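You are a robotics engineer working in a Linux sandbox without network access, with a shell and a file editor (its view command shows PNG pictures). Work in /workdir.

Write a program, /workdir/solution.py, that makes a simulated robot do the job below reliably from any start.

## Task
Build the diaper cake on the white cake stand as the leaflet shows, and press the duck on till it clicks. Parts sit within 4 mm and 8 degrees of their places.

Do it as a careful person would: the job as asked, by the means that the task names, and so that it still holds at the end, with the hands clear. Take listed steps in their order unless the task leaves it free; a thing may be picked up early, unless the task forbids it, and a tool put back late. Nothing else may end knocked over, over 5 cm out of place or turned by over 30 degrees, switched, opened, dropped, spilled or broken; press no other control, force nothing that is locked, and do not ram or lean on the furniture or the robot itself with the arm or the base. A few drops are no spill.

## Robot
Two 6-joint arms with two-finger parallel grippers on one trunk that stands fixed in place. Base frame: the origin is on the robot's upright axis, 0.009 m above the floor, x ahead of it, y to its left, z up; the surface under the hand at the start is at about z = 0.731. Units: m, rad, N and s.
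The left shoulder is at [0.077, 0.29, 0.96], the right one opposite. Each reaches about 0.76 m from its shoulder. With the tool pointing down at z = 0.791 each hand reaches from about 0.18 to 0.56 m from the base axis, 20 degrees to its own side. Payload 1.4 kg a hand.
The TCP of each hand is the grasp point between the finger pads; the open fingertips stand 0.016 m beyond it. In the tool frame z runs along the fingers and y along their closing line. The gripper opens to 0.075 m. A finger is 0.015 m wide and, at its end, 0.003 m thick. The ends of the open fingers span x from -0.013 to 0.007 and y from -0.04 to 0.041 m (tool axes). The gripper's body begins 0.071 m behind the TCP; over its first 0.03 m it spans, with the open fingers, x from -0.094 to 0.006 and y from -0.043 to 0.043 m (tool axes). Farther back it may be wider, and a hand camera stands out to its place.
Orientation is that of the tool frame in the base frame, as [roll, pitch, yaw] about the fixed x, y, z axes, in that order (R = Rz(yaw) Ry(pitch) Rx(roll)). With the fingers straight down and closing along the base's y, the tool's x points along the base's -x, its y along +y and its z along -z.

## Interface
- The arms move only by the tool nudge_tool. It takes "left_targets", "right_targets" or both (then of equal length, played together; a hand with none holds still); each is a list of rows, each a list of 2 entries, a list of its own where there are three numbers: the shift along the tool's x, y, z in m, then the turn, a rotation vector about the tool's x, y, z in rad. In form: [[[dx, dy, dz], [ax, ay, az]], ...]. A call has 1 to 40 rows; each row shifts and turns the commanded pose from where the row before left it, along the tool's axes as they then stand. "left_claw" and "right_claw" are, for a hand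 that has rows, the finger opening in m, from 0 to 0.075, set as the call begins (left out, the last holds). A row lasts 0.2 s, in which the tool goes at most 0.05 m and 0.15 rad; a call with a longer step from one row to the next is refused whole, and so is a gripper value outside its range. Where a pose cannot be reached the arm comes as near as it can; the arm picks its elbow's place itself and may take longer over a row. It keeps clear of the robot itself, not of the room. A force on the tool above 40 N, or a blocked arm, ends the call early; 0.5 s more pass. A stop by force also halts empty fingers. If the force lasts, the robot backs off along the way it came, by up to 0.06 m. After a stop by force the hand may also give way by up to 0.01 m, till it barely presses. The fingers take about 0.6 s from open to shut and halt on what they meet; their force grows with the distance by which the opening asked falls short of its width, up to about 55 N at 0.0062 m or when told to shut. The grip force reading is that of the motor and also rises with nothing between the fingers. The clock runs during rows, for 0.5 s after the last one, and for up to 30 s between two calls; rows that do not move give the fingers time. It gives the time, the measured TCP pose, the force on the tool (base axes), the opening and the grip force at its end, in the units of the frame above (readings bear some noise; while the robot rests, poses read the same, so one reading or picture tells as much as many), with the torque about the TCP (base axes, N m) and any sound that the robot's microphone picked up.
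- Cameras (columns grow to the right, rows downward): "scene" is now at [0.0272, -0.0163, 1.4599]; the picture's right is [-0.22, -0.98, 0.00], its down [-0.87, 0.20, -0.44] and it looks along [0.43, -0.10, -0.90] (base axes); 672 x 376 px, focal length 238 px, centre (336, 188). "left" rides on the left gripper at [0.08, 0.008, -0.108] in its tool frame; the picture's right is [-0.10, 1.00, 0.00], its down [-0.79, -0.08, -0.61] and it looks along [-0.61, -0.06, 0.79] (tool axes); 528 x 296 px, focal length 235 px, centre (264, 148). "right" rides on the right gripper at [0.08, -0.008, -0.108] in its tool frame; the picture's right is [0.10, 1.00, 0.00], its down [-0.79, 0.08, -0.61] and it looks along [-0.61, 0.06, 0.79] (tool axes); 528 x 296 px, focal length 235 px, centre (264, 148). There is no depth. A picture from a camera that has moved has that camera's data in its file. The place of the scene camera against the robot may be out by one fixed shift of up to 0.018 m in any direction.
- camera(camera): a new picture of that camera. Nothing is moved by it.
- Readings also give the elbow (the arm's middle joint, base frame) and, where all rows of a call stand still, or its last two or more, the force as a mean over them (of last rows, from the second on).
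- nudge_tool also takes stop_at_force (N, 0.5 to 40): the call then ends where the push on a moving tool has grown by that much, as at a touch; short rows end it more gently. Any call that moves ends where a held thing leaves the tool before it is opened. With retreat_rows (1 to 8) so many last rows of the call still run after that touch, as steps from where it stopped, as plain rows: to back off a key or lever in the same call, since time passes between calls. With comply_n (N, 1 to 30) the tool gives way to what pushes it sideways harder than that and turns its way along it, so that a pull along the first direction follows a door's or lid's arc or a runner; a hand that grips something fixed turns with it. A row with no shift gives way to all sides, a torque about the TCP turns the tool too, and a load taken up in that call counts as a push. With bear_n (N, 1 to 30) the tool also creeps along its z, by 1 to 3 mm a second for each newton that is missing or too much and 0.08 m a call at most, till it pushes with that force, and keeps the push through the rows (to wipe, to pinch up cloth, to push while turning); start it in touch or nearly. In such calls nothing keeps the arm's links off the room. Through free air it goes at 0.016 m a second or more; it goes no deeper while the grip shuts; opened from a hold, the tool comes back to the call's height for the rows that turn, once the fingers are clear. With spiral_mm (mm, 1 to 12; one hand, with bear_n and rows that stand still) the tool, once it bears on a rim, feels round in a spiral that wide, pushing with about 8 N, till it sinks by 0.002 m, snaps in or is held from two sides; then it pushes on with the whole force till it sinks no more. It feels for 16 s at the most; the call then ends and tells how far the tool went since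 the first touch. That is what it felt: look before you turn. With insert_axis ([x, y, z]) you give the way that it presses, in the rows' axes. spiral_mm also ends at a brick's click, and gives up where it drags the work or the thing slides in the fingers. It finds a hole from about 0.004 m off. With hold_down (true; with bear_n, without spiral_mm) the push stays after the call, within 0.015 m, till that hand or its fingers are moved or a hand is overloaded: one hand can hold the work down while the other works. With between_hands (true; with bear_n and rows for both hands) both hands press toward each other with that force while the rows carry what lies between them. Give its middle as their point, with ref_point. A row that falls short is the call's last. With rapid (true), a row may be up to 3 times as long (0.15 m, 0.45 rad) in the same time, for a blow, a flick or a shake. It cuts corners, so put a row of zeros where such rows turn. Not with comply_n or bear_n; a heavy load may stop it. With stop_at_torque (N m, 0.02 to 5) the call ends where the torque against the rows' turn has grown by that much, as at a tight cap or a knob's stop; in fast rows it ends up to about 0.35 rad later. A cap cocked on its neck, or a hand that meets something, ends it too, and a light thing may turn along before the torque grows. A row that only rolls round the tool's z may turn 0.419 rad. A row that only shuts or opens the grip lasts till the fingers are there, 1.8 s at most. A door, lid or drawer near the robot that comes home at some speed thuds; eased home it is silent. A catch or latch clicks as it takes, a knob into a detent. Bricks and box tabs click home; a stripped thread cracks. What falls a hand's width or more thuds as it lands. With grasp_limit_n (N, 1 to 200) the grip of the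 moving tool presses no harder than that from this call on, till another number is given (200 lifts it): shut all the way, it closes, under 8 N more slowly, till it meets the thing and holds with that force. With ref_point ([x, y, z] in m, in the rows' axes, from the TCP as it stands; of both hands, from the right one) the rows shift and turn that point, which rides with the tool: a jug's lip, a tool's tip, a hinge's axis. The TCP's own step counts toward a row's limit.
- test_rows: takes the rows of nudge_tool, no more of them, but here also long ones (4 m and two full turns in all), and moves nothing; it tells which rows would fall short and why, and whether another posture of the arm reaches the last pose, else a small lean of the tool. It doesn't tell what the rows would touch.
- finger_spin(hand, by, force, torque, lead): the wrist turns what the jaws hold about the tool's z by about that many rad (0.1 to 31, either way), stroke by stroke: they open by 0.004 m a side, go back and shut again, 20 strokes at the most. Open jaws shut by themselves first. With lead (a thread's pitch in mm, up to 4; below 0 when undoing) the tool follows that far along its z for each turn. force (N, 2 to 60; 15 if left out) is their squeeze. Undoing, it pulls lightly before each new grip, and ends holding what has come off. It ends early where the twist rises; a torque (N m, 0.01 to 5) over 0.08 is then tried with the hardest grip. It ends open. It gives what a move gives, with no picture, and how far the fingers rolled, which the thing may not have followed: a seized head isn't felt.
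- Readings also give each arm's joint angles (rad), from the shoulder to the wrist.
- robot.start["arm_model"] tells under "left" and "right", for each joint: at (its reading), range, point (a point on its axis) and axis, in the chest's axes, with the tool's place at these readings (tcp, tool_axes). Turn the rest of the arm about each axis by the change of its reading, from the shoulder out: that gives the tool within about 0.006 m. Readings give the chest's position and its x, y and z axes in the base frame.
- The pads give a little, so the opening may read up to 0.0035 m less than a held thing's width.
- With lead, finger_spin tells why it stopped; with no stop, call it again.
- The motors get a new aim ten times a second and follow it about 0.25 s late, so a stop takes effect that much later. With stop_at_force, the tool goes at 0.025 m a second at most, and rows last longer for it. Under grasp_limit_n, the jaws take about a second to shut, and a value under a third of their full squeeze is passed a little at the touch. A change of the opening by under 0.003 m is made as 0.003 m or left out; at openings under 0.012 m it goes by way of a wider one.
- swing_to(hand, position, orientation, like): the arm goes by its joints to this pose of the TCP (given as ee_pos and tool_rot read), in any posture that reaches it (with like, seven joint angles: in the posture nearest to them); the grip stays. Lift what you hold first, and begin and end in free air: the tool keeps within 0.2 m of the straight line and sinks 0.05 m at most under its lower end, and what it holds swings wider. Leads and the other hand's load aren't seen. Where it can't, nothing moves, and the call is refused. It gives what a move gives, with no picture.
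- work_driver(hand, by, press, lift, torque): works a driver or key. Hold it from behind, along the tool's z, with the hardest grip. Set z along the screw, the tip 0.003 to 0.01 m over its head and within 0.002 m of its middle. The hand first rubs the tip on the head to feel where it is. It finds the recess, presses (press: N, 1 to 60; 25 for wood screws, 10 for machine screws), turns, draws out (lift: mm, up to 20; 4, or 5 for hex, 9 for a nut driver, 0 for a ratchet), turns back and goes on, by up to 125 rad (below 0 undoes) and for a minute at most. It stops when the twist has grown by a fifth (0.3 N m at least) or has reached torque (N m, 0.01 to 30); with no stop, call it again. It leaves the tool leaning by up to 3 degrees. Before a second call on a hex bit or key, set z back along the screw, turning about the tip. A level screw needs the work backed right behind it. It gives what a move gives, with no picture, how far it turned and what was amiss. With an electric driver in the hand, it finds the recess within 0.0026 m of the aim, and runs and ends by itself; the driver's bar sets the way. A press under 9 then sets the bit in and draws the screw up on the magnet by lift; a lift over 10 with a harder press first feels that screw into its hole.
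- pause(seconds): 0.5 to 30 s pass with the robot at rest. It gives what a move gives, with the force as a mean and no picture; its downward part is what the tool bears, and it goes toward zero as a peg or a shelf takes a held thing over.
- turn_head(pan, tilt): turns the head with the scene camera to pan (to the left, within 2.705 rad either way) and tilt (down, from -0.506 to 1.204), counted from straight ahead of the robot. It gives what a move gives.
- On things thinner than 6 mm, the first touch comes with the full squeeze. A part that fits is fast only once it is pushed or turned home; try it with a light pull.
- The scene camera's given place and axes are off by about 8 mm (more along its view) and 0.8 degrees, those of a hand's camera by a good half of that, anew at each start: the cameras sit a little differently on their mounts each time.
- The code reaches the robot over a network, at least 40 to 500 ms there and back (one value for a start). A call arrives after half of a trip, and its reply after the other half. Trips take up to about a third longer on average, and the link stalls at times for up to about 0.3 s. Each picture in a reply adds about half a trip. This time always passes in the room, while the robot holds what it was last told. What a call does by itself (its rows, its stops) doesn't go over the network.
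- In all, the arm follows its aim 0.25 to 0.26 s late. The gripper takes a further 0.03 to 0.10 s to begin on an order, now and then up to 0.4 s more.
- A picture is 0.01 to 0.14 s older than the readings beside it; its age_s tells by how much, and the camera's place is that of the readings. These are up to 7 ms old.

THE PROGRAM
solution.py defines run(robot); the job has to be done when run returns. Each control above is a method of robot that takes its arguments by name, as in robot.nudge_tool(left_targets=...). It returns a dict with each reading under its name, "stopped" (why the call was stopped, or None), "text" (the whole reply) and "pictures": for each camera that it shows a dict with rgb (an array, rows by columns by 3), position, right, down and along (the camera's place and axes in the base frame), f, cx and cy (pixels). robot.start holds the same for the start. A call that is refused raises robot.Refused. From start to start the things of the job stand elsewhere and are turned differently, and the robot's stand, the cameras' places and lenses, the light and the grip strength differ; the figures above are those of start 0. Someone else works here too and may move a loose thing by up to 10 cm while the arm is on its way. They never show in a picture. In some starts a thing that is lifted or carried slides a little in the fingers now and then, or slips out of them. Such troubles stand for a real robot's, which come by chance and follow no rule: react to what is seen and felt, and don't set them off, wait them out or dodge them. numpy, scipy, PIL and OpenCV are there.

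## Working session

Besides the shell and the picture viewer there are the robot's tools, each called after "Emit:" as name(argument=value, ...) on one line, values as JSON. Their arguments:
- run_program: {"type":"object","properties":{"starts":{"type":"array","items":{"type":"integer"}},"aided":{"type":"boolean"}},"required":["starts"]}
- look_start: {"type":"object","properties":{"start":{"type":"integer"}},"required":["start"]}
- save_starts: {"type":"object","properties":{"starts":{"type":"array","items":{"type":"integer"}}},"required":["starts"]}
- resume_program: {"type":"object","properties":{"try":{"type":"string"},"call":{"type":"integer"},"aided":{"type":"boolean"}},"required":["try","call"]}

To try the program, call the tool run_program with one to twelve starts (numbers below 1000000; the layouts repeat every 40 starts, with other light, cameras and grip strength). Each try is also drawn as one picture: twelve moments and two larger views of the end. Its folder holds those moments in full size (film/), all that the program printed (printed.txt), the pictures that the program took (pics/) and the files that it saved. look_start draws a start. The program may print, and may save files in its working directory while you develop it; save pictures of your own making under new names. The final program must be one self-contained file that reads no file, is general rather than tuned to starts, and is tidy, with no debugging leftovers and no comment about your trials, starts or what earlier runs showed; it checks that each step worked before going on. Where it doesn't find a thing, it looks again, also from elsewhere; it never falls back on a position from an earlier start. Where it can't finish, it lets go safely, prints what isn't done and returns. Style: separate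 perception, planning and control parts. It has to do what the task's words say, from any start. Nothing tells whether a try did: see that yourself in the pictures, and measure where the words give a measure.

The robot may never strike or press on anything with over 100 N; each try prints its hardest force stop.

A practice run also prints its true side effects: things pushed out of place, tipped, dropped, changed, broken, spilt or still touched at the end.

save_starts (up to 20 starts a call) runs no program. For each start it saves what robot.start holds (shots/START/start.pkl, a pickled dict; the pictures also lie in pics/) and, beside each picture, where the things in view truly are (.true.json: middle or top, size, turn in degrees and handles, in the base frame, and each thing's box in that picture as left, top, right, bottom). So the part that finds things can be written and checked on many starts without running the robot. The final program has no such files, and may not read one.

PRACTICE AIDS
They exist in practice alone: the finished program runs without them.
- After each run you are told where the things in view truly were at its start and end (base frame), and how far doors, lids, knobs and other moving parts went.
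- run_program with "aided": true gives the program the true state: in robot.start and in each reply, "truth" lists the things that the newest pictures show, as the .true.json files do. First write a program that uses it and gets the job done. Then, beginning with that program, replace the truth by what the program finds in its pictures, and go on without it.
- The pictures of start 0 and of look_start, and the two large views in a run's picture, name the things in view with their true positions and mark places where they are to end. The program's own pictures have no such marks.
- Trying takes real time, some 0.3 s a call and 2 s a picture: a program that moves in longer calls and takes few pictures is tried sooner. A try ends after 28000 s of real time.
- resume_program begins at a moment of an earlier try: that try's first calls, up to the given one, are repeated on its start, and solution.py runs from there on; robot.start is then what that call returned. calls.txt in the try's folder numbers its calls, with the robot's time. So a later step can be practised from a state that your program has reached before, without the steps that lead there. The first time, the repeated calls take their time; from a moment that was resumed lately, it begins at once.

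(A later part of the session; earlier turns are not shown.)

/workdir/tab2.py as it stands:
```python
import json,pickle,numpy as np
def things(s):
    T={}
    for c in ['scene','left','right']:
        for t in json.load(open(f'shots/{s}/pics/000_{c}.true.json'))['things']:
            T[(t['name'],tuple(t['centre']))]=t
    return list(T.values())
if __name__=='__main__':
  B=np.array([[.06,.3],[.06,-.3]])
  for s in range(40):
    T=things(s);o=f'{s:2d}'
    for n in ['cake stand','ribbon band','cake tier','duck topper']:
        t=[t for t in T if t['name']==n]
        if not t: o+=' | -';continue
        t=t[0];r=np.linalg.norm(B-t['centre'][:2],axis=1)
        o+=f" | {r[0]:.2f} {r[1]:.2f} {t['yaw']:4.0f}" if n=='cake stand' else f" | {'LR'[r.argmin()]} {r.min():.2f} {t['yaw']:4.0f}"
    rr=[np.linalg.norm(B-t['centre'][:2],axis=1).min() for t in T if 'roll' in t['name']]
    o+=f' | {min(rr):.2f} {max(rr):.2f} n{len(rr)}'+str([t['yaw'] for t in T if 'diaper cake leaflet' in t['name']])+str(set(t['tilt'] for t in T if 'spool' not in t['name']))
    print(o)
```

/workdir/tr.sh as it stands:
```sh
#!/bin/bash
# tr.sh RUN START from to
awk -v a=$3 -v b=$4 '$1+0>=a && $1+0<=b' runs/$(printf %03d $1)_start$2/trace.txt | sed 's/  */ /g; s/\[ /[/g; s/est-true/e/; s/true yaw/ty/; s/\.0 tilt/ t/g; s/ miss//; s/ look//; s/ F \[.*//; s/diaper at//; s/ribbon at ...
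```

```bash
cd /workdir && cat src/p5_job.py
```

```text
# ======================================================================================
# The job
# ======================================================================================

IN_HAND = np.array([.0008, .0005, .0008, .015, .015, .015])  # how a part shifts as the fingers shut
DUCK_TWIST = 2 * DEG  # the duck also turns a little then
# By the duck's axis along which the fingers shut: the least opening of a square hold, and the forces in turn.
# It is carried lightly, for out of a hard grip it would shoot off the table if it slipped.
DUCK_HOLDS = {X: (.0505, [GRIPS[DUCK].force, LIGHT_GRIP]), Y: (.034, [GRIPS[DUCK].force, LIGHT_GRIP]),
              Z: (.058, [LIGHT_GRIP, LIGHT_GRIP])}
PRESS_FORCES = (5, 8, 11, 14, 17, 22, 28, 35)
MOST_SETBACKS = 14
# Views of a ring, in degrees: aside from the robot while its bow is unknown, else aside from the bow, and elevation.
BOW_VIEWS = [(60, 10, 45), (-60, 70, 45), (0, -15, 45), (130, -70, 45), (-130, 30, 45), (180, 90, 45)]
STEEP_BOW_VIEWS = [(0, 45, 70), (90, 70, 55), (-90, 0, 70)]
SWEEP = np.vstack([grid([.46], [-.32, 0, .32]), grid([.58, .33], [-.48, -.16, .16, .48])])  # views that cover the table


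class Builder:
    def __init__(self, robot):
        self.world = World(robot)
        self.arms = {side: Arm(self.world, side) for side in SIDES}
        self.seats, self.finished, self.doubted = None, [], []

    def other(self, arm):
        return next(other for other in self.arms.values() if other is not arm)

    # ---- Getting to know the scene ----

    def measure_hands(self):
        """Finds each hand camera's mount from pictures of the fingers, shut and open."""
        for side, arm in self.arms.items():
            arm.follow([[arm.model.joints[0], .1, 1.6, 1.3, 0, 0]], claw=0, rest=3)
            shots = [(self.world.picture(side), arm.model.gap)]
            arm.send([], claw=WIDE_OPEN, rest=4)
            arm.model.mount = fit_mount(arm.model.mount, shots + [(self.world.picture(side), arm.model.gap)])
            arm.follow([park_joints(side)])

    def calibrate(self, arm):
        """Finds the arm's errors from two looks at the table."""
        swing, sign = heading(self.world.stand.middle - arm.model.shoulder[:3, 3]), SIDES[arm.side]
        for joints in ([swing + sign * .25, .1, 1.55, 1.45, 0, 0], [swing + sign * .7, .3, 1.4, 1.45, 0, sign * 1.1]):
            arm.check(arm.follow([joints], rest=1))
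            self.world.look(arm.side)
        arm.park()

    def view_from(self, arm, target, **wishes):
        """Brings the arm's camera to look at the target. Tells whether that could be done."""
        return any(arm.travel(joints, claw=WIDE_OPEN, rest=1)
                   for joints in itertools.islice(viewpoints(self.world, arm.model, target, **wishes), 4))

    def park(self):
        for arm in sorted(self.arms.values(), key=lambda arm: -arm.model.tool[Z, 3]):
            try:
                arm.park()
            except Failed:
                self.other(arm).park()
                arm.glide(shift(z=.04) @ arm.model.tool, free=False)
                arm.park()

    def take_stock(self):
        """Clears and empties the hands, and finds everything on the table anew."""
        world = self.world
        if world.room:
            self.park()
        hunches = world.survey()
        for arm in self.arms.values():
            if arm.load:
                self.set_aside(arm, arm.load)
                arm.park()
            if not arm.model.calibrated and world.stand in world.parts:
                self.calibrate(arm)
        for kind, (x, y) in hunches + [(None, spot) for spot in SWEEP]:
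            if any(kind in (None, part.kind) for part in world.missing):
                arm = self.arms['left' if y > 0 else 'right']
                self.other(arm).park()
                if self.view_from(arm, (x, y, 0), height=75 * DEG, distance=.32):
                    world.search(world.look(arm.side))
        if world.stand in world.missing:
            raise Failed('the cake stand is not to be seen')

    def look_at(self, part, side, height):
        """A close view of the part from about this compass direction and elevation, or None."""
        eye = part.middle + circle(.15, 0, side)
        arm = min(self.arms.values(), key=lambda arm: length(eye - arm.model.shoulder[:3, 3]))
        self.other(arm).park()
        target = part.middle + circle(.4 * part.kind.radius, 0, side)
        if self.view_from(arm, target, side=side, height=height, distance=.21):
            return self.confirm(arm.side, part)
        return None

    def find_bow(self, ring):
        """Looks down on a ring from several sides until its bow stands out. A bow that is not
        seen at all is taken to be on the far side."""
        world, evidence = self.world, np.zeros(len(BOW_TURNS))
        bows = heading(ring.pose[:3, X]) + BOW + BOW_TURNS
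        near = heading(-ring.middle)
        belief = -(wrap(BOW_TURNS) / (1.5 * DEG)).clip(-7, 7) ** 2 if ring.oriented else -3 * np.cos(bows - near)
        sets_front = ring.kind is BAND and bool(ring.seat)  # then its turn has to be known more closely
        for blind, aside, height in np.array(STEEP_BOW_VIEWS * sets_front + BOW_VIEWS) * DEG:
            side, bow = near + blind, bows[(evidence + belief).argmax()]
            if ring.oriented or evidence.max() > 12:
                side = bow + np.copysign(1, wrap(near - bow)) * aside
            view = self.look_at(ring, side, height)
            if view:
                evidence += bow_evidence(view, (ring.kind, ring.pose), world.shapes())
            rivals = abs(wrap(BOW_TURNS - BOW_TURNS[evidence.argmax()])) > 4.5 * DEG
            if evidence.max() > max(180 if sets_front else 60, evidence[rivals].max() + 20):
                break
        odds = np.maximum(evidence, 0) + belief
        best = odds.argmax()
        beside = wrap(BOW_TURNS - BOW_TURNS[best])
        weights = np.exp((odds - odds[best]) / max(odds[best] / 12, 1)) * (abs(beside) < 6 * DEG)
        ring.anchor = ring.anchor @ turn(Z, BOW_TURNS[best] + np.average(beside, weights=weights))
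        ring.oriented |= evidence[best] > 25

    def confirm(self, camera, part):
        """Looks, and makes sure that this part and all others in sight are still where they were.
        A loose part that fits the view only in part is looked for anew, once."""
        view = self.world.look(camera, part)
        gone = self.world.gone(view)
        edges, share = view.support[part]
        if camera != 'scene' and edges > 40 and share < (.3 if part.seat or part in self.doubted else .72):
            gone.append(part)
            self.doubted.append(part)
        self.world.refuted += [each.pose for each in gone]
        for each in gone:
            each.lose()
        if gone:
            raise Failed(f'the {gone[0].kind.name} is no longer where it was')
        return view

    def choose_seats(self):
        world, stand = self.world, self.world.stand
        for kind in (BAND, DUCK):
            if not world.of(kind):
                raise Failed(f'the {kind.name} is not to be seen')
        self.inspect(world.of(BAND)[0])
        stand.anchor = shift(*stand.anchor[:3, 3])
        self.seats = cake_seats(stand, choose_phase(world))

    # ---- Moving one part ----

    def pick(self, arm, part, grasp):
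        """Grips and lifts the part. Tells whether it is seen to be firmly held."""
        world, grip, opening = self.world, GRIPS[part.kind], opening_for(part)
        self.other(arm).park()
        ready = arm.model.solve(pre_grasp(part.pose @ grasp))
        if not arm.travel(ready, claw=opening if part.seat else WIDE_OPEN, rest=1):
            arm.model.setbacks.append(arm.model.solve(part.pose @ grasp))
            raise Failed(f'there is no way to the {part.kind.name}')
        part.loosen(part.doubt / 10)
        for camera in ('scene', arm.side):
            self.confirm(camera, part)
        tool = arm.model.nearest(part.pose @ grasp, (0, 0, .007))
        arm.glide(shift(z=.028) @ tool, claw=opening)
        arm.settle(shift(z=.028) @ tool, .15 * (opening - grip.width))
        if arm.lower(shift(z=.028) @ tool, .028) > .007:
            raise arm.setback(f'the fingers did not get round the {part.kind.name}')
        if not part.seat:
            arm.settle(tool, .0015, upright_weight=1)
        least, forces = DUCK_HOLDS[abs(grasp[:3, Y]).argmax()] if part.kind is DUCK else (grip.held[0], [grip.force])
        for force in forces:
            arm.grip(0, force)
        if not least < arm.model.gap < grip.held[1]:
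            arm.grip(opening)
            part.loosen(part.doubt / 2)
            raise arm.setback(f'the {part.kind.name} is not squarely between the fingers')
        local, seat = inverse(arm.model.tool) @ part.pose, part.seat
        centred = arm.model.tool @ shift(y=-(local @ grasp)[Y, 3]) @ local @ turn(Z, DUCK_TWIST * (part.kind is DUCK))
        part.put(centred, all_ways(.002, .08) if part.kind is DUCK else IN_HAND, arm.model)
        if part.kind in RINGS:  # it swings round till its wall lies flat on the pads
            part.loosen(all_ways(0, .06))
        part.seat, part.lost_at, part.inspected = None, None, False
        arm.glide(shift(z=max(.03, seat.approach[Z] if seat else 0)) @ arm.model.tool, free=False)
        edges, share = world.look(arm.side, part).support[part]
        return (edges < 30 or share > .55) and arm.miss(part.pose @ grasp)[Z] < .007

    def release_costs(self, arm, part, seat):
        """The turns about its axis that make no difference to the held part, and what setting it
        down costs by way of release and by turn."""
        spins = turn(Z, TURNS if part.kind in ROLLS else np.zeros(1))
        grasps = spins @ inverse(part.local)
        return spins, np.min([seat.rate(Space(self.world, arm.model, brush=brush), grasps, -.002) + extra
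                              for brush, extra in ((0, 0), (BRUSH, HOPELESS))], 0)

    def transfer(self, arm, part, grasp, seat):
        """Takes the part to the seat, or puts it back at once if it does not lie well in the hand."""
        origin = part.seat or Seat(part.kind, part.pose)
        firm = self.pick(arm, part, grasp)
        if origin.stand or firm and np.isfinite(self.release_costs(arm, part, seat)[1]).any():
            return self.place(arm, part, seat)
        arm.lower(arm.model.tool, (arm.model.tool - origin.pose @ grasp)[Z, 3])
        part.put(origin.pose, on_table(.004, .05))
        self.release(arm, part, origin, [arm.side])
        raise arm.setback(f'the {part.kind.name} did not lie well in the hand')

    def place(self, arm, part, seat):
        world, (spins, costs) = self.world, self.release_costs(arm, part, seat)
        if not np.isfinite(costs).any():
            raise arm.setback(f'the {part.kind.name} cannot be set down as it is held')
        release, spin = np.unravel_index(costs.argmin(), costs.shape)
        part.lost_at, planned = seat.home if seat.stand else None, part.local
        if part.kind is BAND:  # on any way it may catch on the dowel
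            part.lost_at = self.seats[BAND][0]

        def tool_at(*offset, roomier=0):
            pose = seat.pose @ RELEASES[max(release, min(release + roomier, 3))][0] @ spins[spin]
            hold = clear_hold(Space(world, arm.model), pose, planned, part.local)
            return arm.model.nearest(shift(*offset) @ pose @ inverse(hold), hold[:3, 3])

        if not arm.travel(arm.model.solve(tool_at(*seat.approach)), rest=1):
            arm.model.setbacks.append(arm.model.solve(tool_at(0, 0, 0)))
            raise Failed(f'there is no way to the place of the {part.kind.name}')
        cameras = [arm.side]
        if seat.stand:
            helper = self.other(arm)
            if part.kind is DUCK:
                wishes = dict(target=seat.pose[:3, 3] + [0, 0, .008], height=12 * DEG, distance=.2)
            else:
                wishes = dict(target=seat.pose[:3, 3] + [0, 0, min(seat.hover, .055) + .025], height=48 * DEG)
            helps = self.view_from(helper, work=[tool_at(*seat.approach), tool_at(0, 0, 0)], **wishes)
            cameras.append(helper.side if helps else 'scene')
            world.loosen_cake(.001)
            self.confirm('scene', world.stand)
            if part.kind is DUCK and arm.model.gap > DUCK_HOLDS[X][0]:
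                arm.grip(0, GRIPS[DUCK].force)
        self.watch(part, cameras)
        try:
            if seat.stand:
                arm.settle(tool_at(*seat.approach), .002, part.local[:3, 3])
            self.insert(arm, part, seat, tool_at, cameras)
        except Slipped:
            part.put(seat.pose)
        except Failed:
            if not world.clicked:
                for offset in ((0, 0, seat.hover), seat.approach):
                    arm.glide(tool_at(*offset), free=False)
                raise
        self.release(arm, part, seat, cameras)

    def watch(self, part, cameras):
        """Sees how the held part lies in the hand and where the cake is below it."""
        part.loosen(IN_HAND / 2)
        edges, shares = np.transpose([borne_out(self.world.look(camera, part).support, self.world.cake)
                                      for camera in cameras])
        if edges.sum() > 150 and edges @ shares < .35 * edges.sum():
            raise Failed('the cake is no longer where it was')

    def insert(self, arm, part, seat, tool_at, cameras):
        """Lowers the held part into its seat, and begins again if it catches or arrives askew.
        A roll that has caught leans further outward the next time."""
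        pegged, catches = part.kind in PEGGED, 0
        for attempt in range(4):
            tool_at = functools.partial(tool_at, roomier=catches * (part.kind in ROLLS))
            arm.glide(tool_at(0, 0, seat.hover), .012, rest=1)
            if seat.stand:
                self.watch(part, cameras)
            arm.settle(tool_at(0, 0, seat.hover), seat.precision, part.local[:3, 3])
            short = arm.lower(tool_at(0, 0, seat.hover), seat.hover)
            if not seat.stand:
                return
            if short > .003 and pegged and not self.world.clicked:
                sunk = arm.feel_round(min(short - .002, .0035))
                height = part.pose[Z, 3] - seat.pose[Z, 3] + .004
                short = arm.lower(tool_at(0, 0, height), height) if sunk else short
            self.world.loosen_cake(.001 if short < .004 else .003, .0005)
            high = .006 + .002 * attempt if part.kind in ROLLS else .004
            catches += short > .004
            if short < high or self.world.clicked:
                self.watch(part, cameras)
                off = arm.miss(tool_at(0, 0, 0), part.local[:3, 3])
                centred = pegged or length(off[:2]) < seat.precision + .001 * (1 + attempt)
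                if off[Z] < high and centred or self.world.clicked:
                    return
        raise arm.setback(f'the {part.kind.name} does not go down into its place')

    def release(self, arm, part, seat, cameras):
        """Opens the fingers as far as there is room, draws back and sees how the part has come to rest."""
        world, width = self.world, max(GRIPS[part.kind].width, arm.model.gap)
        space, held = Space(world, arm.model, without=[part]), inverse(arm.model.tool) @ part.pose
        way_up = arm.model.solve(shift(z=np.array([0, .015, .03])) @ arm.model.tool)
        spare = np.arange(.003, .0121, .001)
        room = np.array([space.clearance(way_up, width + 2 * each).min() for each in spare])
        level = turn(Z, heading((part.pose @ inverse(seat.pose))[:3, X])) @ seat.pose
        part.seat = seat.home if seat.stand else None
        level[:3, 3] = np.r_[(seat if part.seat and part.kind in PEGGED else part).pose[:2, 3], seat.pose[Z, 3]]
        part.put(level)
        part.loosen(part.doubt / 5 + on_table(.001))
        part.placings += bool(seat.stand)
        arm.grip(width + 2 * spare[np.argmax(np.minimum(spare, 2 * room + .002))])
        arm.glide(shift(z=.025) @ arm.model.tool, .004)
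        arm.glide(pre_grasp(shift(z=-.025) @ arm.model.tool), rest=1)
        world.loosen_cake(.0005, .0005)
        edges, shares = np.transpose([world.look(camera, part).support[part] for camera in cameras])
        if edges.sum() > 30 and (shares * (edges >= 10)).max() < .35:
            self.regain(arm, part, held)
            raise Failed(f'the {part.kind.name} has not stayed as it was let go')

    def regain(self, arm, part, held):
        """Grips a part again that has stuck between the open fingers. If it is not there, it is lost."""
        part.lose()
        part.put(arm.model.tool @ held, all_ways(.002, .08), arm.model)
        edges, share = self.world.look(arm.side, part).support[part]
        if edges > 30 and share > .6:
            arm.grip(0, LIGHT_GRIP)
        else:
            part.lose()

    def set_aside(self, arm, part):
        """Sets a held part down on a free spot of the table."""
        space, spots = Space(self.world, arm.model), Transfers(self.world, part).free_spots()
        if not spots:
            raise Failed(f'there is no room for the {part.kind.name} on the table')
        rests = turn(Z, TURNS) @ resting(part)
        grasps = rests @ inverse(part.local)
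        costs = np.array([Seat(part.kind, shift(*spot)).rate(space, grasps, -.002)[0] for spot in spots])
        spot, way = np.unravel_index(costs.argmin(), costs.shape)
        if np.isfinite(costs[spot, way]):
            self.place(arm, part, Seat(part.kind, shift(*spots[spot]) @ rests[way]))
        else:
            self.lay_down(arm, part, spots)

    def lay_down(self, arm, part, spots):
        """Lowers a part that is held askew until it meets the table, and lets it come to rest there."""
        places = shift(*np.transpose(spots), TRAVEL_FLOOR)[:, None, None]
        tools = (places @ pointing(TURNS, np.array([[10], [30]]) * DEG)).reshape(-1, 4, 4)
        costs = Space(self.world, arm.model).rate(np.array([tools, shift(z=-.065) @ tools]), WIDE_OPEN)
        tool = tools[np.argmin(costs + 30 * self.world.room.brink(tools[:, :3, 3], .2))]
        if not arm.travel(arm.model.solve(shift(z=.03) @ tool), rest=1):
            raise Failed(f'there is no way to lay the {part.kind.name} down')
        arm.lower(shift(z=.03) @ tool, .095)
        part.lose()
        arm.grip(WIDE_OPEN)
        arm.glide(shift(z=.05) @ arm.model.tool, free=False)

    def draw_nearer(self, part):
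        """Draws a part that is too far to grasp toward the robot. Tells whether there was a way."""
        cost, side, opening, stages, stroke = plan_draw(self.world, part)
        arm = self.arms[side]
        self.other(arm).park()
        if not np.isfinite(cost) or not arm.travel(arm.model.solve(part.pose @ stages[0]), claw=opening, rest=1):
            return False
        self.confirm(side, part)
        ready, tool = part.pose @ stages[[0, -1]]
        arm.settle(ready, .002)
        if opening:
            arm.nip_and_draw(tool, stroke, opening)
        else:
            arm.rake(shift(z=0 if part.kind in RINGS else -.018) @ tool, stroke)
        part.put(shift(*stroke * (1 if opening else .5)) @ part.pose)
        arm.park()
        part.lose()
        self.take_stock()
        return True

    def move(self, parts, seats, only_if_easy=False):
        """Makes the first move of the best way of bringing one of the parts to one of the seats.
        Tells whether there was a way."""
        for part in parts:
            if part.kind in ROLLS and part.pose[Z, Z] < .5:
                choose_top(self.world, part)
        for directly, brush in [(True, 0)] if only_if_easy else [(len(parts) > 1, 0), (False, 0), (False, BRUSH)]:
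            plans = [(*Transfers(self.world, part, brush=brush).plan(seats, directly), part) for part in parts]
            cost, side, grasp, target, part = min(plans, key=lambda plan: plan[0])
            if np.isfinite(cost):
                self.transfer(self.arms[side], part, grasp, target)
                return True
        return False

    # ---- The leaflet's steps ----

    def turn_round(self, ring):
        """Brings a ring whose bow is hidden nearer, and turns it. Tells whether there was a way."""
        spots = sorted(Transfers(self.world, ring).free_spots(), key=lambda spot: length(spot - [.33, 0]))
        turns = turn(Z, heading(ring.pose[:3, X]) + np.array([90, 135, -135, -90]) * DEG)
        seats = [Seat(ring.kind, shift(*spot) @ each) for spot in spots[:3] for each in turns]
        return bool(seats) and self.move([ring], seats)

    def make_room(self, pose, others):
        """Takes the nearest roll among these parts away from the pose. Tells whether there was a way."""
        for part in sorted(others, key=lambda part: length(part.middle - pose[:3, 3])):
            if part.kind in ROLLS and ROLL_RADIUS < length((part.pose - pose)[:2, 3]) < .2:
                spots = [spot for spot in Transfers(self.world, part).free_spots() if length(spot - pose[:2, 3]) > .2]
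                if spots and self.move([part], [Seat(part.kind, shift(*spot)) for spot in spots]):
                    return True
        return False

    def correct(self, seated):
        """Sets a part anew that does not sit well, if need be after taking its neighbours out.
        Tells whether anything was moved."""
        crowded = len(seated) > 3 and len(seated) == seated[0].kind.count  # then a new grasp disturbs the others
        astray = [part for part in seated if part.seat.misfit(part) > min(.5 + .12 * part.placings + .06 * crowded, 1)]
        urgent = [part for part in astray if part.seat.misfit(part) > .8]
        return (any(self.move([part], [part.seat], only_if_easy=part not in urgent) for part in astray)
                or any(self.make_room(part.pose, seated) for part in urgent))

    def advance(self, loose, seated, seats):
        """Makes one move toward filling the next free seat. Tells whether there was a way."""
        order = ring_order(self.world, seats)[1] if len(seats) > 1 else [0]
        if any(self.move(loose, [seats[i]]) for i in order):
            return True
        if seats[order[0]].hemmed_in(self.world):
            return self.make_room(seats[order[0]].pose, seated)
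        bystanders = [part for part in self.world.parts if not part.seat]
        return any(map(self.draw_nearer, loose)) or any(self.make_room(part.pose, bystanders) for part in loose)

    def fill(self, kind, seats):
        """Fills the seats of one step."""
        world = self.world
        for count in range(4 * len(seats) + 10):
            if len(world.of(kind)) < kind.count and all(part.seat for part in world.of(kind)):
                self.take_stock()
            seated = [part for part in world.of(kind) if part.seat]
            loose = [part for part in world.of(kind) if not part.seat]
            for part in seated + loose:
                if not part.inspected:
                    self.inspect(part)
            if world.clicked:
                return
            if count < 2 and any(not part.oriented and self.turn_round(part) for part in loose) or self.correct(seated):
                continue
            if len(seated) == len(seats):
                return
            if not loose:
                raise Failed(f'a {kind.name} is not to be seen')
            if not self.advance(loose, seated, seats):
                raise Failed(f'no hand can bring the {kind.name} to its place')
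        raise Failed(f'the {kind.name} does not stay in its place')

    def inspect(self, part):
        """Finds out which way a part faces, where that matters, and looks over a full ring of rolls."""
        if part.kind in RINGS:
            self.find_bow(part)
        if part.kind is BAND and part.seat:
            self.follow_band(part)
        if part.kind in ROLLS and sum(bool(each.seat) for each in self.world.of(part.kind)) == part.kind.count:
            self.world.loosen_cake(.0005, .0012)
            self.look_at(part, heading(part.middle - self.world.stand.middle), 72 * DEG)
        if part.kind is DUCK and part.seat:
            part.loosen(on_table(0, .12))
            for height, aside in ((50, 0), (70, 180)):
                self.look_at(part, heading(part.pose[:3, X]) + aside * DEG, height * DEG)
        part.inspected = True

    def follow_band(self, band):
        """The stand is round, so the band's bow sets the cake's front: the plan is turned to it."""
        stand, off = self.world.stand, heading((inverse(band.seat.pose) @ band.pose)[:3, X])
        if abs(off) < ALLOWED_TURN / 2:
            stand.anchor = stand.anchor @ turn(Z, off)

    def press_duck(self):
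        """Lays the shut fingers across the duck's back and presses until it clicks."""
        world, duck = self.world, self.world.of(DUCK)[0]
        cost, side, press = plan_press(world, duck.pose)
        arm, helper = self.arms[side], self.other(self.arms[side])
        above = shift(z=.035) @ duck.pose @ press
        helper.park()
        if not np.isfinite(cost) or not arm.travel(arm.model.solve(above), rest=1):
            raise Failed('there is no way to press on the duck')
        arm.grip(0)
        helps = self.view_from(helper, duck.pose[:3, 3], height=25 * DEG, work=[above, duck.pose @ press])
        cameras = [side, helper.side if helps else 'scene']
        for camera in cameras:
            self.confirm(camera, duck)
        above = shift(z=.024) @ duck.pose @ press
        arm.glide(above)
        arm.settle(above, .001, BLADE)
        if arm.lower(above, .027) < .012:
            arm.push_down(BLADE, PRESS_FORCES)
        arm.glide(shift(z=.035) @ arm.model.tool, free=False, rest=1)
        world.loosen_cake(.002)
        duck.loosen([0, 0, .003, 0, 0, .05])
        if not world.clicked:
            for camera in cameras:
                self.confirm(camera, duck)
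            duck.inspected = False
            raise arm.setback('the duck has not clicked')

    def work(self):
        """Goes on from wherever the job stands."""
        if not self.world.clicked:
            self.take_stock()
            if not self.seats:
                self.choose_seats()
            for kind, seats in self.seats.items():
                if kind not in self.finished or kind is DUCK:
                    self.fill(kind, seats)
                    self.finished.append(kind)
        if not self.world.clicked:
            self.press_duck()
        self.park()

    def let_go(self):
        """Sets down what the hands hold, and clears them."""
        for arm in self.arms.values():
            self.persist(lambda: arm.load and self.set_aside(arm, arm.load), 2)
            if arm.load:
                self.lay_down(arm, arm.load, Transfers(self.world, arm.load).free_spots())
        self.park()

    def undone(self):
        """What the cake still lacks."""
        for kind in (BAND, DIAPER, TIER, TERRY, DUCK):
            placed = sum(part.oriented and part.seat.misfit(part) <= 1 for part in self.world.of(kind) if part.seat)
            if placed < kind.count:
                yield f'{kind.name}: {kind.count - placed} of {kind.count} not in place'
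        if not self.world.clicked:
            yield 'the duck has not clicked'

    def persist(self, action, tries):
        """Tries the action again after each setback. Tells whether it came to its end."""
        for _ in range(tries):
            try:
                action()
                return True
            except Exception as failure:  # a refused call, too: whatever it was, the scene is looked at anew
                print('Setback:', failure)
        return False

    def build(self):
        if not (self.persist(self.measure_hands, 2) and self.persist(self.work, MOST_SETBACKS)):
            self.persist(self.let_go, 3)
        undone = list(self.undone())
        print('Not done: ' + '; '.join(undone) if undone else 'The cake is built and the duck has clicked.')


def run(robot):
    Builder(robot).build()
```

```bash
cd /workdir && cat src/p4_control.py
```

```text
# ======================================================================================
# Control: friction makes each joint trail its aim, so the aim leads by what was last needed.
# ======================================================================================

class Arm:
    PLAY = np.array([.004, .012, .011, .008, .007, .006])
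    STIFFNESS = np.array([80, 80, 80, 11, 10, 10])  # N m per rad
    ROW_SHIFT, ROW_TURN, MOST_ROWS = 0.048, 0.145, 32
    EMPTY = 0.004  # fingers that shut further than this hold nothing but a ring's wall

    def __init__(self, world, side):
        self.world, self.side, self.model = world, side, world.arms[side]
        self.aim, self.wanted = self.model.joints.copy(), self.model.joints.copy()
        self.way = np.ones(6, int)  # the way that each joint was last driven
        self.moved = np.zeros(6, bool)  # the joints that the last move drove
        self.lead = np.outer([0, 1, -1], self.PLAY)  # by way, then by joint
        self.aim_known = True  # not after the robot has changed it
        self.reply = world.robot.start

    @staticmethod
    def steps(path):
        tools = link_frames(np.asarray(path))[:, 6]
        moves = inverse(tools[:-1]) @ tools[1:]
        return np.stack([moves[:, :3, 3], rotation_vector(moves)], 1)

    def row_counts(self, path):
        return (length(self.steps(path)) / [self.ROW_SHIFT, self.ROW_TURN]).max(1)

    def send(self, aims, claw=None, rest=0, **options):
        """Drives the aim through these joint angles. Tells whether the call ran to its end."""
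        path = [self.aim]
        for aim in aims:
            count = int(1.1 * self.row_counts([path[-1], aim])[0]) + 1
            path += list(np.linspace(path[-1], aim, count + 1)[1:])
        path += [path[-1]] * rest
        if claw is not None:
            options[self.side + '_claw'] = float(np.clip(claw, 0, WIDE_OPEN))
        for first in range(0, len(path) - 1, self.MOST_ROWS):
            stretch = path[first:first + self.MOST_ROWS + 1]
            options[self.side + '_targets'] = self.steps(stretch).round(7).tolist()
            self.reply = self.world.robot.nudge_tool(**options)
            self.world.read(self.reply)
            self.aim = stretch[-1]
            if self.reply['stopped'] or any('out of reach' in key for key in self.reply):
                self.wanted, self.aim_known = self.model.joints.copy(), False
                if self.reply['stopped'] or len(aims):
                    self.aim = self.wanted + (0 if self.reply['stopped'] else self.way * self.PLAY)
                    return False
                aimed, reached = link_frames(np.array([self.aim, self.wanted]))[:, 6]
                aimed[:3, :3] = reached[:3, :3]  # as it lets go, the robot gives up a wound-up turn
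                self.aim = solve_joints(aimed)
        return True

    def find_aim(self):
        """Finds the aim in free air, by running up to it from both sides."""
        aim, ends = self.aim, []
        for way in (1, -1):
            self.check(self.send(aim - way * np.array([[.03], [.06], [.06], [.04], [.02], [.01], [0]]), rest=1))
            ends.append(self.model.joints)
        self.aim, self.aim_known, self.lead = np.mean(ends, 0), True, np.outer([0, 1, -1], self.PLAY)
        self.way, self.model.slack = -np.ones(6, int), -np.ones(6)

    def drive(self, path, free=True, **options):
        """Takes the joints through these angles, one row each. In free air it learns the leads."""
        aims, turning_point = [], self.model.joints
        moved = np.zeros(6, bool)
        for joints in path:
            going = abs(joints - turning_point) > .003
            self.way = np.where(going, np.sign(joints - turning_point), self.way).astype(int)
            turning_point, moved = np.where(going, joints, turning_point), moved | going
            aims.append(np.where(moved, joints + self.lead[self.way, range(6)], self.aim))
        self.wanted, self.moved = np.array(path[-1]), moved
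        done = self.send(np.clip(aims, JOINT_LOW - .005, JOINT_HIGH + .005), **options)
        self.model.slack = self.way.astype(float)
        if done and free:
            self.learn()
        return done

    def learn(self):
        teachable = self.moved & (self.aim > JOINT_LOW) & (self.aim < JOINT_HIGH)
        self.lead[self.way, range(6)] += .6 * teachable * np.clip(self.wanted - self.model.joints, -.02, .02)
        self.lead = self.lead.clip(-.045, .045)

    def follow(self, corners, pace=1.0, **options):
        """Goes along straight lines in joint space, easing in and out."""
        corners = np.vstack([self.model.joints, corners])
        dense = np.vstack([corners[:1]] + [np.linspace(a, b, 9)[1:] for a, b in zip(corners, corners[1:])])
        covered_rows = np.r_[0, np.cumsum(self.row_counts(dense) + 1e-9)]
        count = int(covered_rows[-1] / (.8 * pace)) + 3
        speeds = np.minimum(np.minimum(np.arange(count), np.arange(count)[::-1]) + .7, 2.5)
        marks = np.cumsum(speeds) / speeds.sum() * covered_rows[-1]
        return self.drive(np.transpose([np.interp(marks, covered_rows, column) for column in dense.T]), **options)

    @property
    def load(self):
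        return next((part for part in self.world.parts if part.holder is self.model), None)

    def check(self, done):
        why = self.reply['stopped'] or 'out of reach'
        if 'left the tool' in why:  # the fingers may yet catch it as they shut
            self.send([], rest=5)
        for part in self.world.parts:
            if part.holder and part.holder.gap < min(GRIPS[part.kind].held[0], self.EMPTY):
                part.lose()
                raise Slipped(f'the {part.kind.name} has slipped out of the fingers')
        if 'left the tool' in why and self.load:
            self.load.loosen(all_ways(.005, .2))
        if not done:
            raise self.setback(f'the {self.side} arm did not get there: {why}')

    def setback(self, why):
        """A failure, whose posture later plans will avoid."""
        self.model.setbacks.append(self.model.joints)
        return Failed(why)

    def travel(self, goal, **options):
        """Goes to these joint angles, clear of everything. Tells whether there was a way."""
        path = Space(self.world, self.model, with_other_arm=True, with_load=True).path(goal)
        if path is not None:
            self.check(self.follow(path, .7 if self.load else 1, **options))
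        return path is not None

    def park(self):
        goal = park_joints(self.side)
        if abs(goal - self.model.joints).max() > .1 and not self.travel(goal):
            raise Failed(f'the {self.side} arm finds no way back')
        if not self.aim_known:
            self.find_aim()

    def glide(self, tool, step=0.007, start=None, **options):
        """Moves the tool along a straight line to this pose."""
        start = self.model.tool if start is None else start
        move = np.r_[tool[:3, 3] - start[:3, 3], rotation_vector(tool @ inverse(start))]
        count = int(max(length(move[:3]), .12 * length(move[3:])) / step) + 1
        tools = np.array([displaced(start, share * move) for share in np.linspace(0, 1, count + 1)[1:]])
        self.check(self.drive(self.model.solve(tools, self.way_between(start, tool)), **options))

    def way_between(self, start, end):
        change = self.model.solve(end) - self.model.solve(start)
        return np.where(abs(change) > .003, np.sign(change), self.way)

    def miss(self, tool, point=(0, 0, 0)):
        """How far a point that rides with the tool is from where this tool pose would have it."""
        return ((self.model.tool - tool) @ np.r_[point, 1])[:3]

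    def settle(self, tool, tolerance, point=(0, 0, 0), upright_weight=0.5, tries=8):
        """Runs up to the pose, each joint the way it turns for going down, till the tool is there."""
        way = self.way_between(tool, shift(z=-.03) @ tool)
        joints = self.model.solve(tool, way)
        for attempt in range(tries):
            near = length(self.miss(tool, point) * [1, 1, upright_weight]) < tolerance * (1 + .1 * attempt)
            if near and (self.way == way)[1:4].all():
                break
            self.check(self.drive([joints - back * way * self.PLAY for back in (1, 1, .6, .25, 0)]))

    def lower(self, tool, depth):
        """Goes straight down from this pose in ever shorter stages, until something holds the tool up.
        Tells how far above the end it has stayed."""
        lead = self.lead.copy()
        for left in (.085, .06, .036, .018, .008, .003, 0):
            if left < depth - .004 or not left:
                goal = shift(z=left - depth) @ tool
                self.glide(goal, min(.005, .0015 + left / 8), free=False)
                for _ in range(2):
                    if self.miss(goal)[Z] > (.005 if left else .0025):
                        self.learn()
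                        self.glide(goal, .002, free=False)
                if self.miss(goal)[Z] > .005:
                    break
                if left:
                    self.learn()
        short = self.miss(shift(z=-depth) @ tool)[Z]
        if short > .003:
            self.lead = lead
        return short

    def feel_round(self, depth):
        """Circles ever wider with a light push down. Tells whether the tool has sunk that far."""
        start = self.model.tool
        for radius in (.0012, .002, .0028, .0036, .0045):
            spiral = circle(radius * np.minimum(np.arange(1, 15) / 3, 1), -.007, np.arange(14) * 30 * DEG)
            self.check(self.drive(self.model.solve(shift(*np.vstack([spiral, [0, 0, -.007]]).T) @ start), free=False))
            if self.miss(start)[Z] < -depth:
                return True
        return False

    def push_down(self, point, forces):
        """Presses a point of the tool straight down, harder and harder, and eases off again: each
        joint is wound up like a spring by its share of the load. It ends at the duck's click."""
        frames, relaxed = self.model.frames(self.model.joints), self.aim
        axes = frames[range(6), :3, JOINT_AXES]
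        wind_up = -np.cross(axes, carry(frames[6], point[None]) - frames[:6, :3, 3])[:, Z] / self.STIFFNESS
        for force in forces:
            before, loaded = self.model.tool, self.model.joints
            done = self.send(np.linspace(self.aim, relaxed + force * wind_up, 5)[1:], rest=2)
            if self.reply['stopped']:  # the aim is then where the joints stood before they sprang back
                self.aim = loaded
            if self.world.clicked or not done or length(self.miss(before, point)) > .008:
                break
        self.check(self.send(np.linspace(self.aim, relaxed, 9)[1:], rest=1))

    def rake(self, tool, stroke):
        self.glide(tool, .004, free=False)
        self.glide(shift(*stroke) @ tool, .003, start=tool, free=False)
        self.glide(shift(*-stroke / 8 + [0, 0, .05]) @ self.model.tool, free=False)

    def nip_and_draw(self, tool, stroke, opening):
        for short in (.022, .01, 0):
            self.glide(self.model.nearest(tool @ shift(z=-short), (0, 0, .016)), .003)
            self.settle(self.model.nearest(tool @ shift(z=-short), (0, 0, .016)), .0015, upright_weight=1, tries=3)
        self.grip(0, LIGHT_GRIP)
        try:
            self.glide(shift(*stroke) @ tool, .004, start=tool, free=False)
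        finally:
            self.grip(opening)
        self.glide(self.model.tool @ shift(z=-.04), .004)

    def grip(self, opening, force=200):
        """Opens or shuts the fingers. What they then hold is told by their opening."""
        done = self.send([], claw=opening, rest=1, grasp_limit_n=force)
        self.check(done or not self.load and 'left the tool' in self.reply['stopped'])
```

```bash
cd /workdir && cat runs/058_start3061/printed.txt | head -60; echo ------; cat runs/058_start3056/printed.txt | head -60
```

```text
Setback: the right arm did not get there: stopped in row 8 (right hand): the held thing left the tool; the commanded pose is now the measured one
Setback: no hand can bring the duck topper to its place
Setback: no hand can bring the duck topper to its place
Setback: no hand can bring the duck topper to its place
Setback: no hand can bring the duck topper to its place
Setback: no hand can bring the duck topper to its place
Setback: no hand can bring the duck topper to its place
Not done: ribbon band: 1 of 1 not in place; diaper roll: 7 of 7 not in place; cake tier: 1 of 1 not in place; terry roll: 4 of 4 not in place; duck topper: 1 of 1 not in place; the duck has not clicked
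------
Setback: the right arm did not get there: stopped in row 6 (right hand): the held thing left the tool; the commanded pose is now the measured one
Not done: ribbon band: 1 of 1 not in place; diaper roll: 7 of 7 not in place; cake tier: 1 of 1 not in place; terry roll: 4 of 4 not in place
```

```bash
cd /workdir && ls runs/058_start3061 | head -30; ./tr.sh 58 3061 0 200 | head -120; cat e16.py; cat mock.py
```

```text
calls.txt
film
film.png
log.pkl
pics
printed.txt
solution.py
state130.pkl
state131.pkl
state160.pkl
state163.pkl
trace.txt
11 scene all 0 0.00 
13 left all 581 0.98 
15 left all 365 0.98 
18 right all 615 0.94 
20 right all 221 0.97 
23 right all 343 0.99 
23 right all 0 0.00 
26 left all 367 0.99 
26 left all 0 0.00 
26 BOW True  [208.2 -349.8 17. ] yaw 154 tilt 105.9 e [-2.8 -4.8 1. ] ty 155 t 107
27 PICK right terry roll [623. -403. 42.] pitch 30 q [-0.2 1. 1.1 0.6 -0. -0.1] t=317 cpu=48
29 scene all 740 0.96 part 36 0.94  [3.8 -378.7 42.2] yaw 4 tilt 0.0 e [-4.2 -2.7 0.2] ty -83 t 0
30 right all 451 0.98 part 124 0.98  [3.3 -378.3 42.2] yaw 4 tilt 0.0 e [-4.7 -2.3 0.2] ty -83 t 0
31 glide [0.5 0.3 -0.4] z 104
32 settle [-0.1 0.6 -3.5]
33 glide [-0.9 0.7 -0.7] z 94
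34 glide [-0.9 1.2 -1.3] z 84
35 glide [-0. 0.6 0.6] z 79
36 glide [0.4 0.5 0.6] z 76
36 settle [0.4 0.5 0.6]
37 grip (0, 15) 0.041 12.4
38 glide [1.7 -0.2 -2.1] z 103
39 right all 488 0.99 part 154 1.00  [4.7 -377.9 69. ] yaw 4 tilt 0.5 e [-4.3 -1.9 0. ] ty -83 t 1
39 PLACE table [450. -60. 0.] yaw 0
41 right all 705 0.99 part 145 0.98  [-172.2 -33.6 78.9] yaw 40 tilt 1.0 e [-1.2 2.4 -0.1] ty -47 t 1
42 glide [-2.1 -0.3 -2.7] z 86
42 settle [-2.8 -0.7 -2.8]
43 glide [-1.1 -0.1 -1. ] z 77
44 glide [2.6 2. 1.9] z 74
45 grip (np.float64(0.066),) 0.0659 0.0
46 glide [2.4 1.6 1.7] z 102
47 glide [0.8 1.2 2.7] z 135
48 right all 835 0.98 part 109 0.98  [-163.3 -32.6 42.2] yaw 40 tilt 0.0 e [-0.3 2.4 0.2] ty -47 t 0
48 RELEASED misfit 1.18  [-163.3 -32.6 42.2] yaw 40 tilt 0.0 e [-0.3 2.4 0.2] ty -47 t 0
50 right all 163 0.91 part 0 0.00  [-163.3 -32.5 42.2] yaw 40 tilt 0.0 e [-0.3 2.5 0.2] ty -47 t 0
52 settle [0.5 0.7 2.1]
53 glide [0.6 -0. 2. ] z 39
56 settle [0.2 -0.5 1.2]
57 glide [-0.6 -0.4 -1.1] z 35
60 settle [-1.1 -0.4 -4.6]
61 glide [-1.1 1.2 -0.6] z 31
63 settle [0.3 -0.1 0.7]
64 grip (0, 6) 0.0304 8.0
65 glide [-0.3 0.3 1.7] z 31
66 grip (0.042,) 0.0417 0.0
67 glide [-4.4 -1. -8.6] z 48
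69 scene all 669 0.90 part 27 0.96  [-163.4 -32.7 42.2] yaw 40 tilt 0.0 e [-0.4 2.3 0.2] ty -47 t 0
69 GONE [('terry roll', [0.54, -0.37, 0.04], [1.0, 276.01, 0.17, 0.82])]
69 scene all 0 0.00 
71 right all 190 1.00 part 0 0.00  [-163.5 -32.7 42.2] yaw 40 tilt 0.0 e [-0.5 2.3 0.2] ty -47 t 0
71 right all 0 0.00 
73 right all 169 0.98 part 0 0.00  [-163.6 -32.8 42.2] yaw 40 tilt 0.0 e [-0.6 2.2 0.2] ty -47 t 0
73 right all 0 0.00 
73 BOW True  [171.7 -344.8 17. ] yaw 160 tilt 105.9 e [-3.3 -2.8 1. ] ty 160 t 107
76 right all 154 0.97 part 0 0.00  [-163.6 -32.8 42.2] yaw 40 tilt 0.0 e [-0.6 2.2 0.2] ty -47 t 0
77 settle [1. 0.2 1.4]
78 glide [0. -1. 0.5] z 39
80 settle [-0. 0.2 -0.3]
81 glide [-1. -0.5 -1.7] z 34
84 settle [0.6 0.8 -0.6]
85 glide [-1.8 0.3 -2.4] z 31
87 settle [0.7 0.3 -0.5]
88 grip (0, 6) 0.032 6.4
89 glide [2.7 -2.6 3.2] z 31
90 grip (0.042,) 0.0417 0.1
91 glide [-0.4 -0.9 -5. ] z 47
93 scene all 663 0.97 part 27 1.00  [-163.6 -32.8 42.2] yaw 40 tilt 0.0 e [-0.6 2.2 0.2] ty -47 t 0
93 scene all 0 0.00 
95 right all 327 0.98 part 0 0.00  [-163.6 -32.9 42.2] yaw 40 tilt 0.0 e [-0.6 2.1 0.2] ty -47 t 0
95 right all 0 0.00 
95 BOW True  [68.3 -359.8 17. ] yaw 111 tilt 105.9 e [-4.7 -2.8 1. ] ty 111 t 107
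97 right all 377 0.96 part 0 0.00  [-163.6 -32.8 42.2] yaw 40 tilt 0.0 e [-0.6 2.2 0.2] ty -47 t 0
97 settle [0.1 1.5 -0.3]
98 glide [-1.2 -0.8 -0.3] z 49
100 settle [0.7 0.3 0.5]
101 glide [-1. -1.3 -1.4] z 41
102 settle [-0.7 -0.6 -1.2]
103 glide [-0.9 -0.1 -1.4] z 34
104 settle [0.2 0.1 -1. ]
105 grip (0, 6) 0.0316 7.1
106 glide [1.3 -0.1 -1.4] z 34
107 grip (0.042,) 0.0413 0.1
108 glide [1.2 -0.6 -1.2] z 59
110 scene all 665 0.97 part 27 1.00  [-163.6 -32.9 42.2] yaw 40 tilt 0.0 e [-0.6 2.1 0.2] ty -47 t 0
110 scene all 0 0.00 
112 right all 286 0.96 part 0 0.00  [-163.6 -32.9 42.2] yaw 40 tilt 0.0 e [-0.6 2.1 0.2] ty -47 t 0
112 right all 0 0.00 
112 BOW True  [-6.5 -350.7 17. ] yaw 109 tilt 105.9 e [-3.5 -1.7 1. ] ty 109 t 107
112 PICK right duck topper [610. -375. 17.] pitch 20 q [-0.1 1.2 0.8 0.8 0.2 0.7] t=449 cpu=64
114 scene all 671 0.97 part 21 0.81  [-7. -351.6 17. ] yaw 109 tilt 105.9 e [-4. -2.6 1. ] ty 109 t 107
115 right all 352 0.99 part 140 1.00  [-6.8 -350.4 17. ] yaw 109 tilt 105.9 e [-3.8 -1.4 1. ] ty 109 t 107
116 glide [0.2 -0. 2.9] z 50
117 settle [0.3 -0.8 -0.1]
118 glide [-1.2 0.1 -2.4] z 40
119 glide [-0.1 -0.3 2.6] z 30
120 glide [0.6 -0.5 -1.3] z 25
121 glide [0.8 -0.6 1.7] z 22
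124 settle [0.7 0.2 1.5]
125 grip (0, 6) 0.0714 5.9
126 grip (0, 6) 0.0714 6.3
127 glide [-1. -0.6 -4.2] z 53
128 right all 288 0.97 part 134 0.98  [-6.5 -348.7 40.9] yaw 111 tilt 108.1 e [-3.5 -1.7 -0.1] ty 112 t 107
128 PLACE table [488.6 -135. 26. ] yaw -80
129 !! {'stopped': 'stopped in row 8 (right hand): the held thing left the tool; the commanded pose is now the measured one', 'heard': 'thud', 'stopped in row 8 (right ha
130 FAILED the right arm did not get there: stopped in row 8 (right hand): the held thing left the tool; the commanded pose is now the measured one
131 FAILED the duck topper has slipped out of the fingers
132 glide [0.1 -0.5 -3.7] z 345
136 scene all 662 0.97 
136 scene all 0 0.00 
138 right all 225 0.97 
138 right all 0 0.00 
138 BOW True  [-89.4 -482. 17. ] yaw -170 tilt 105.9 e [-4.4 -0. 1. ] ty -168 t 107
138 PICK right terry roll [479. -365. 21.] pitch 43 q [-0.1 0.4 2.4 -0.5 -0. -0. ] t=479 cpu=67
140 scene all 619 0.98 part 0 0.00  [-137.6 -340.7 21. ] yaw -7 tilt 90.0 e [-3.6 0.3 1. ] ty -94 t 91
141 right all 438 0.95 part 94 0.98  [-138.9 -340.4 21. ] yaw -6 tilt 90.0 e [-4.9 0.6 1. ] ty -94 t 91
142 glide [-0.3 1. -1.1] z 52
143 settle [0.6 -0. 0.3]
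144 glide [0.1 2. 0.6] z 42
145 glide [0.8 1.2 0.6] z 32
146 glide [-1.9 1.4 -1.4] z 27
def choose(b):
    w = b.world; w.stand.anchor = shift(*w.stand.anchor[:3, 3])
    if not w.of(DUCK): raise Failed('no duck')
    b.seats = {DUCK: cake_seats(w.stand, choose_phase(w))[DUCK]}
Builder.choose_seats = choose
from tools import *
from tab2 import things
class Still:
    Refused=KeyError
    def __init__(s,n): s.start=pickle.load(open(f'shots/{n}/start.pkl','rb'))
    def camera(s,camera): return s.start
def mock(n):
    w=World(Still(n));v=w.picture('scene');w.room=v.room=Room(v)
    for t in things(n):
        if t['name'] in KN:
            k=KN[t['name']];p=[q for q in w.missing if q.kind is k][0];p.put(shift(*t['centre'][:2])@turn(Z,t['yaw']*DEG)@(DUCK_LYING if k is DUCK else np.eye(4)),on_table(.003))
    w.fit(v,8);w.room.map_clutter(w.shapes())
    for h,a in w.arms.items(): a.joints=park_joints(h)
    return w
def restored(run,n,i):
    from ov import load
    get,L,log=load(run,n);v,sh,T=get(i);w=mock(n)
    for p in w.parts: p.lose()
    for k,P in sh: [q for q in w.missing if q.kind is k][0].put(P)
    if v.name=='scene': w.room=Room(v);w.room.map_clutter(w.shapes())
    return w,v
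def state(run,n,i):
    class U(pickle.Unpickler):
        def persistent_load(s,k): return None if k=='robot' else KN.get(k) or globals()[k]
    return U(open(f'/workdir/runs/{run:03d}_start{n}/state{i}.pkl','rb')).load()
```

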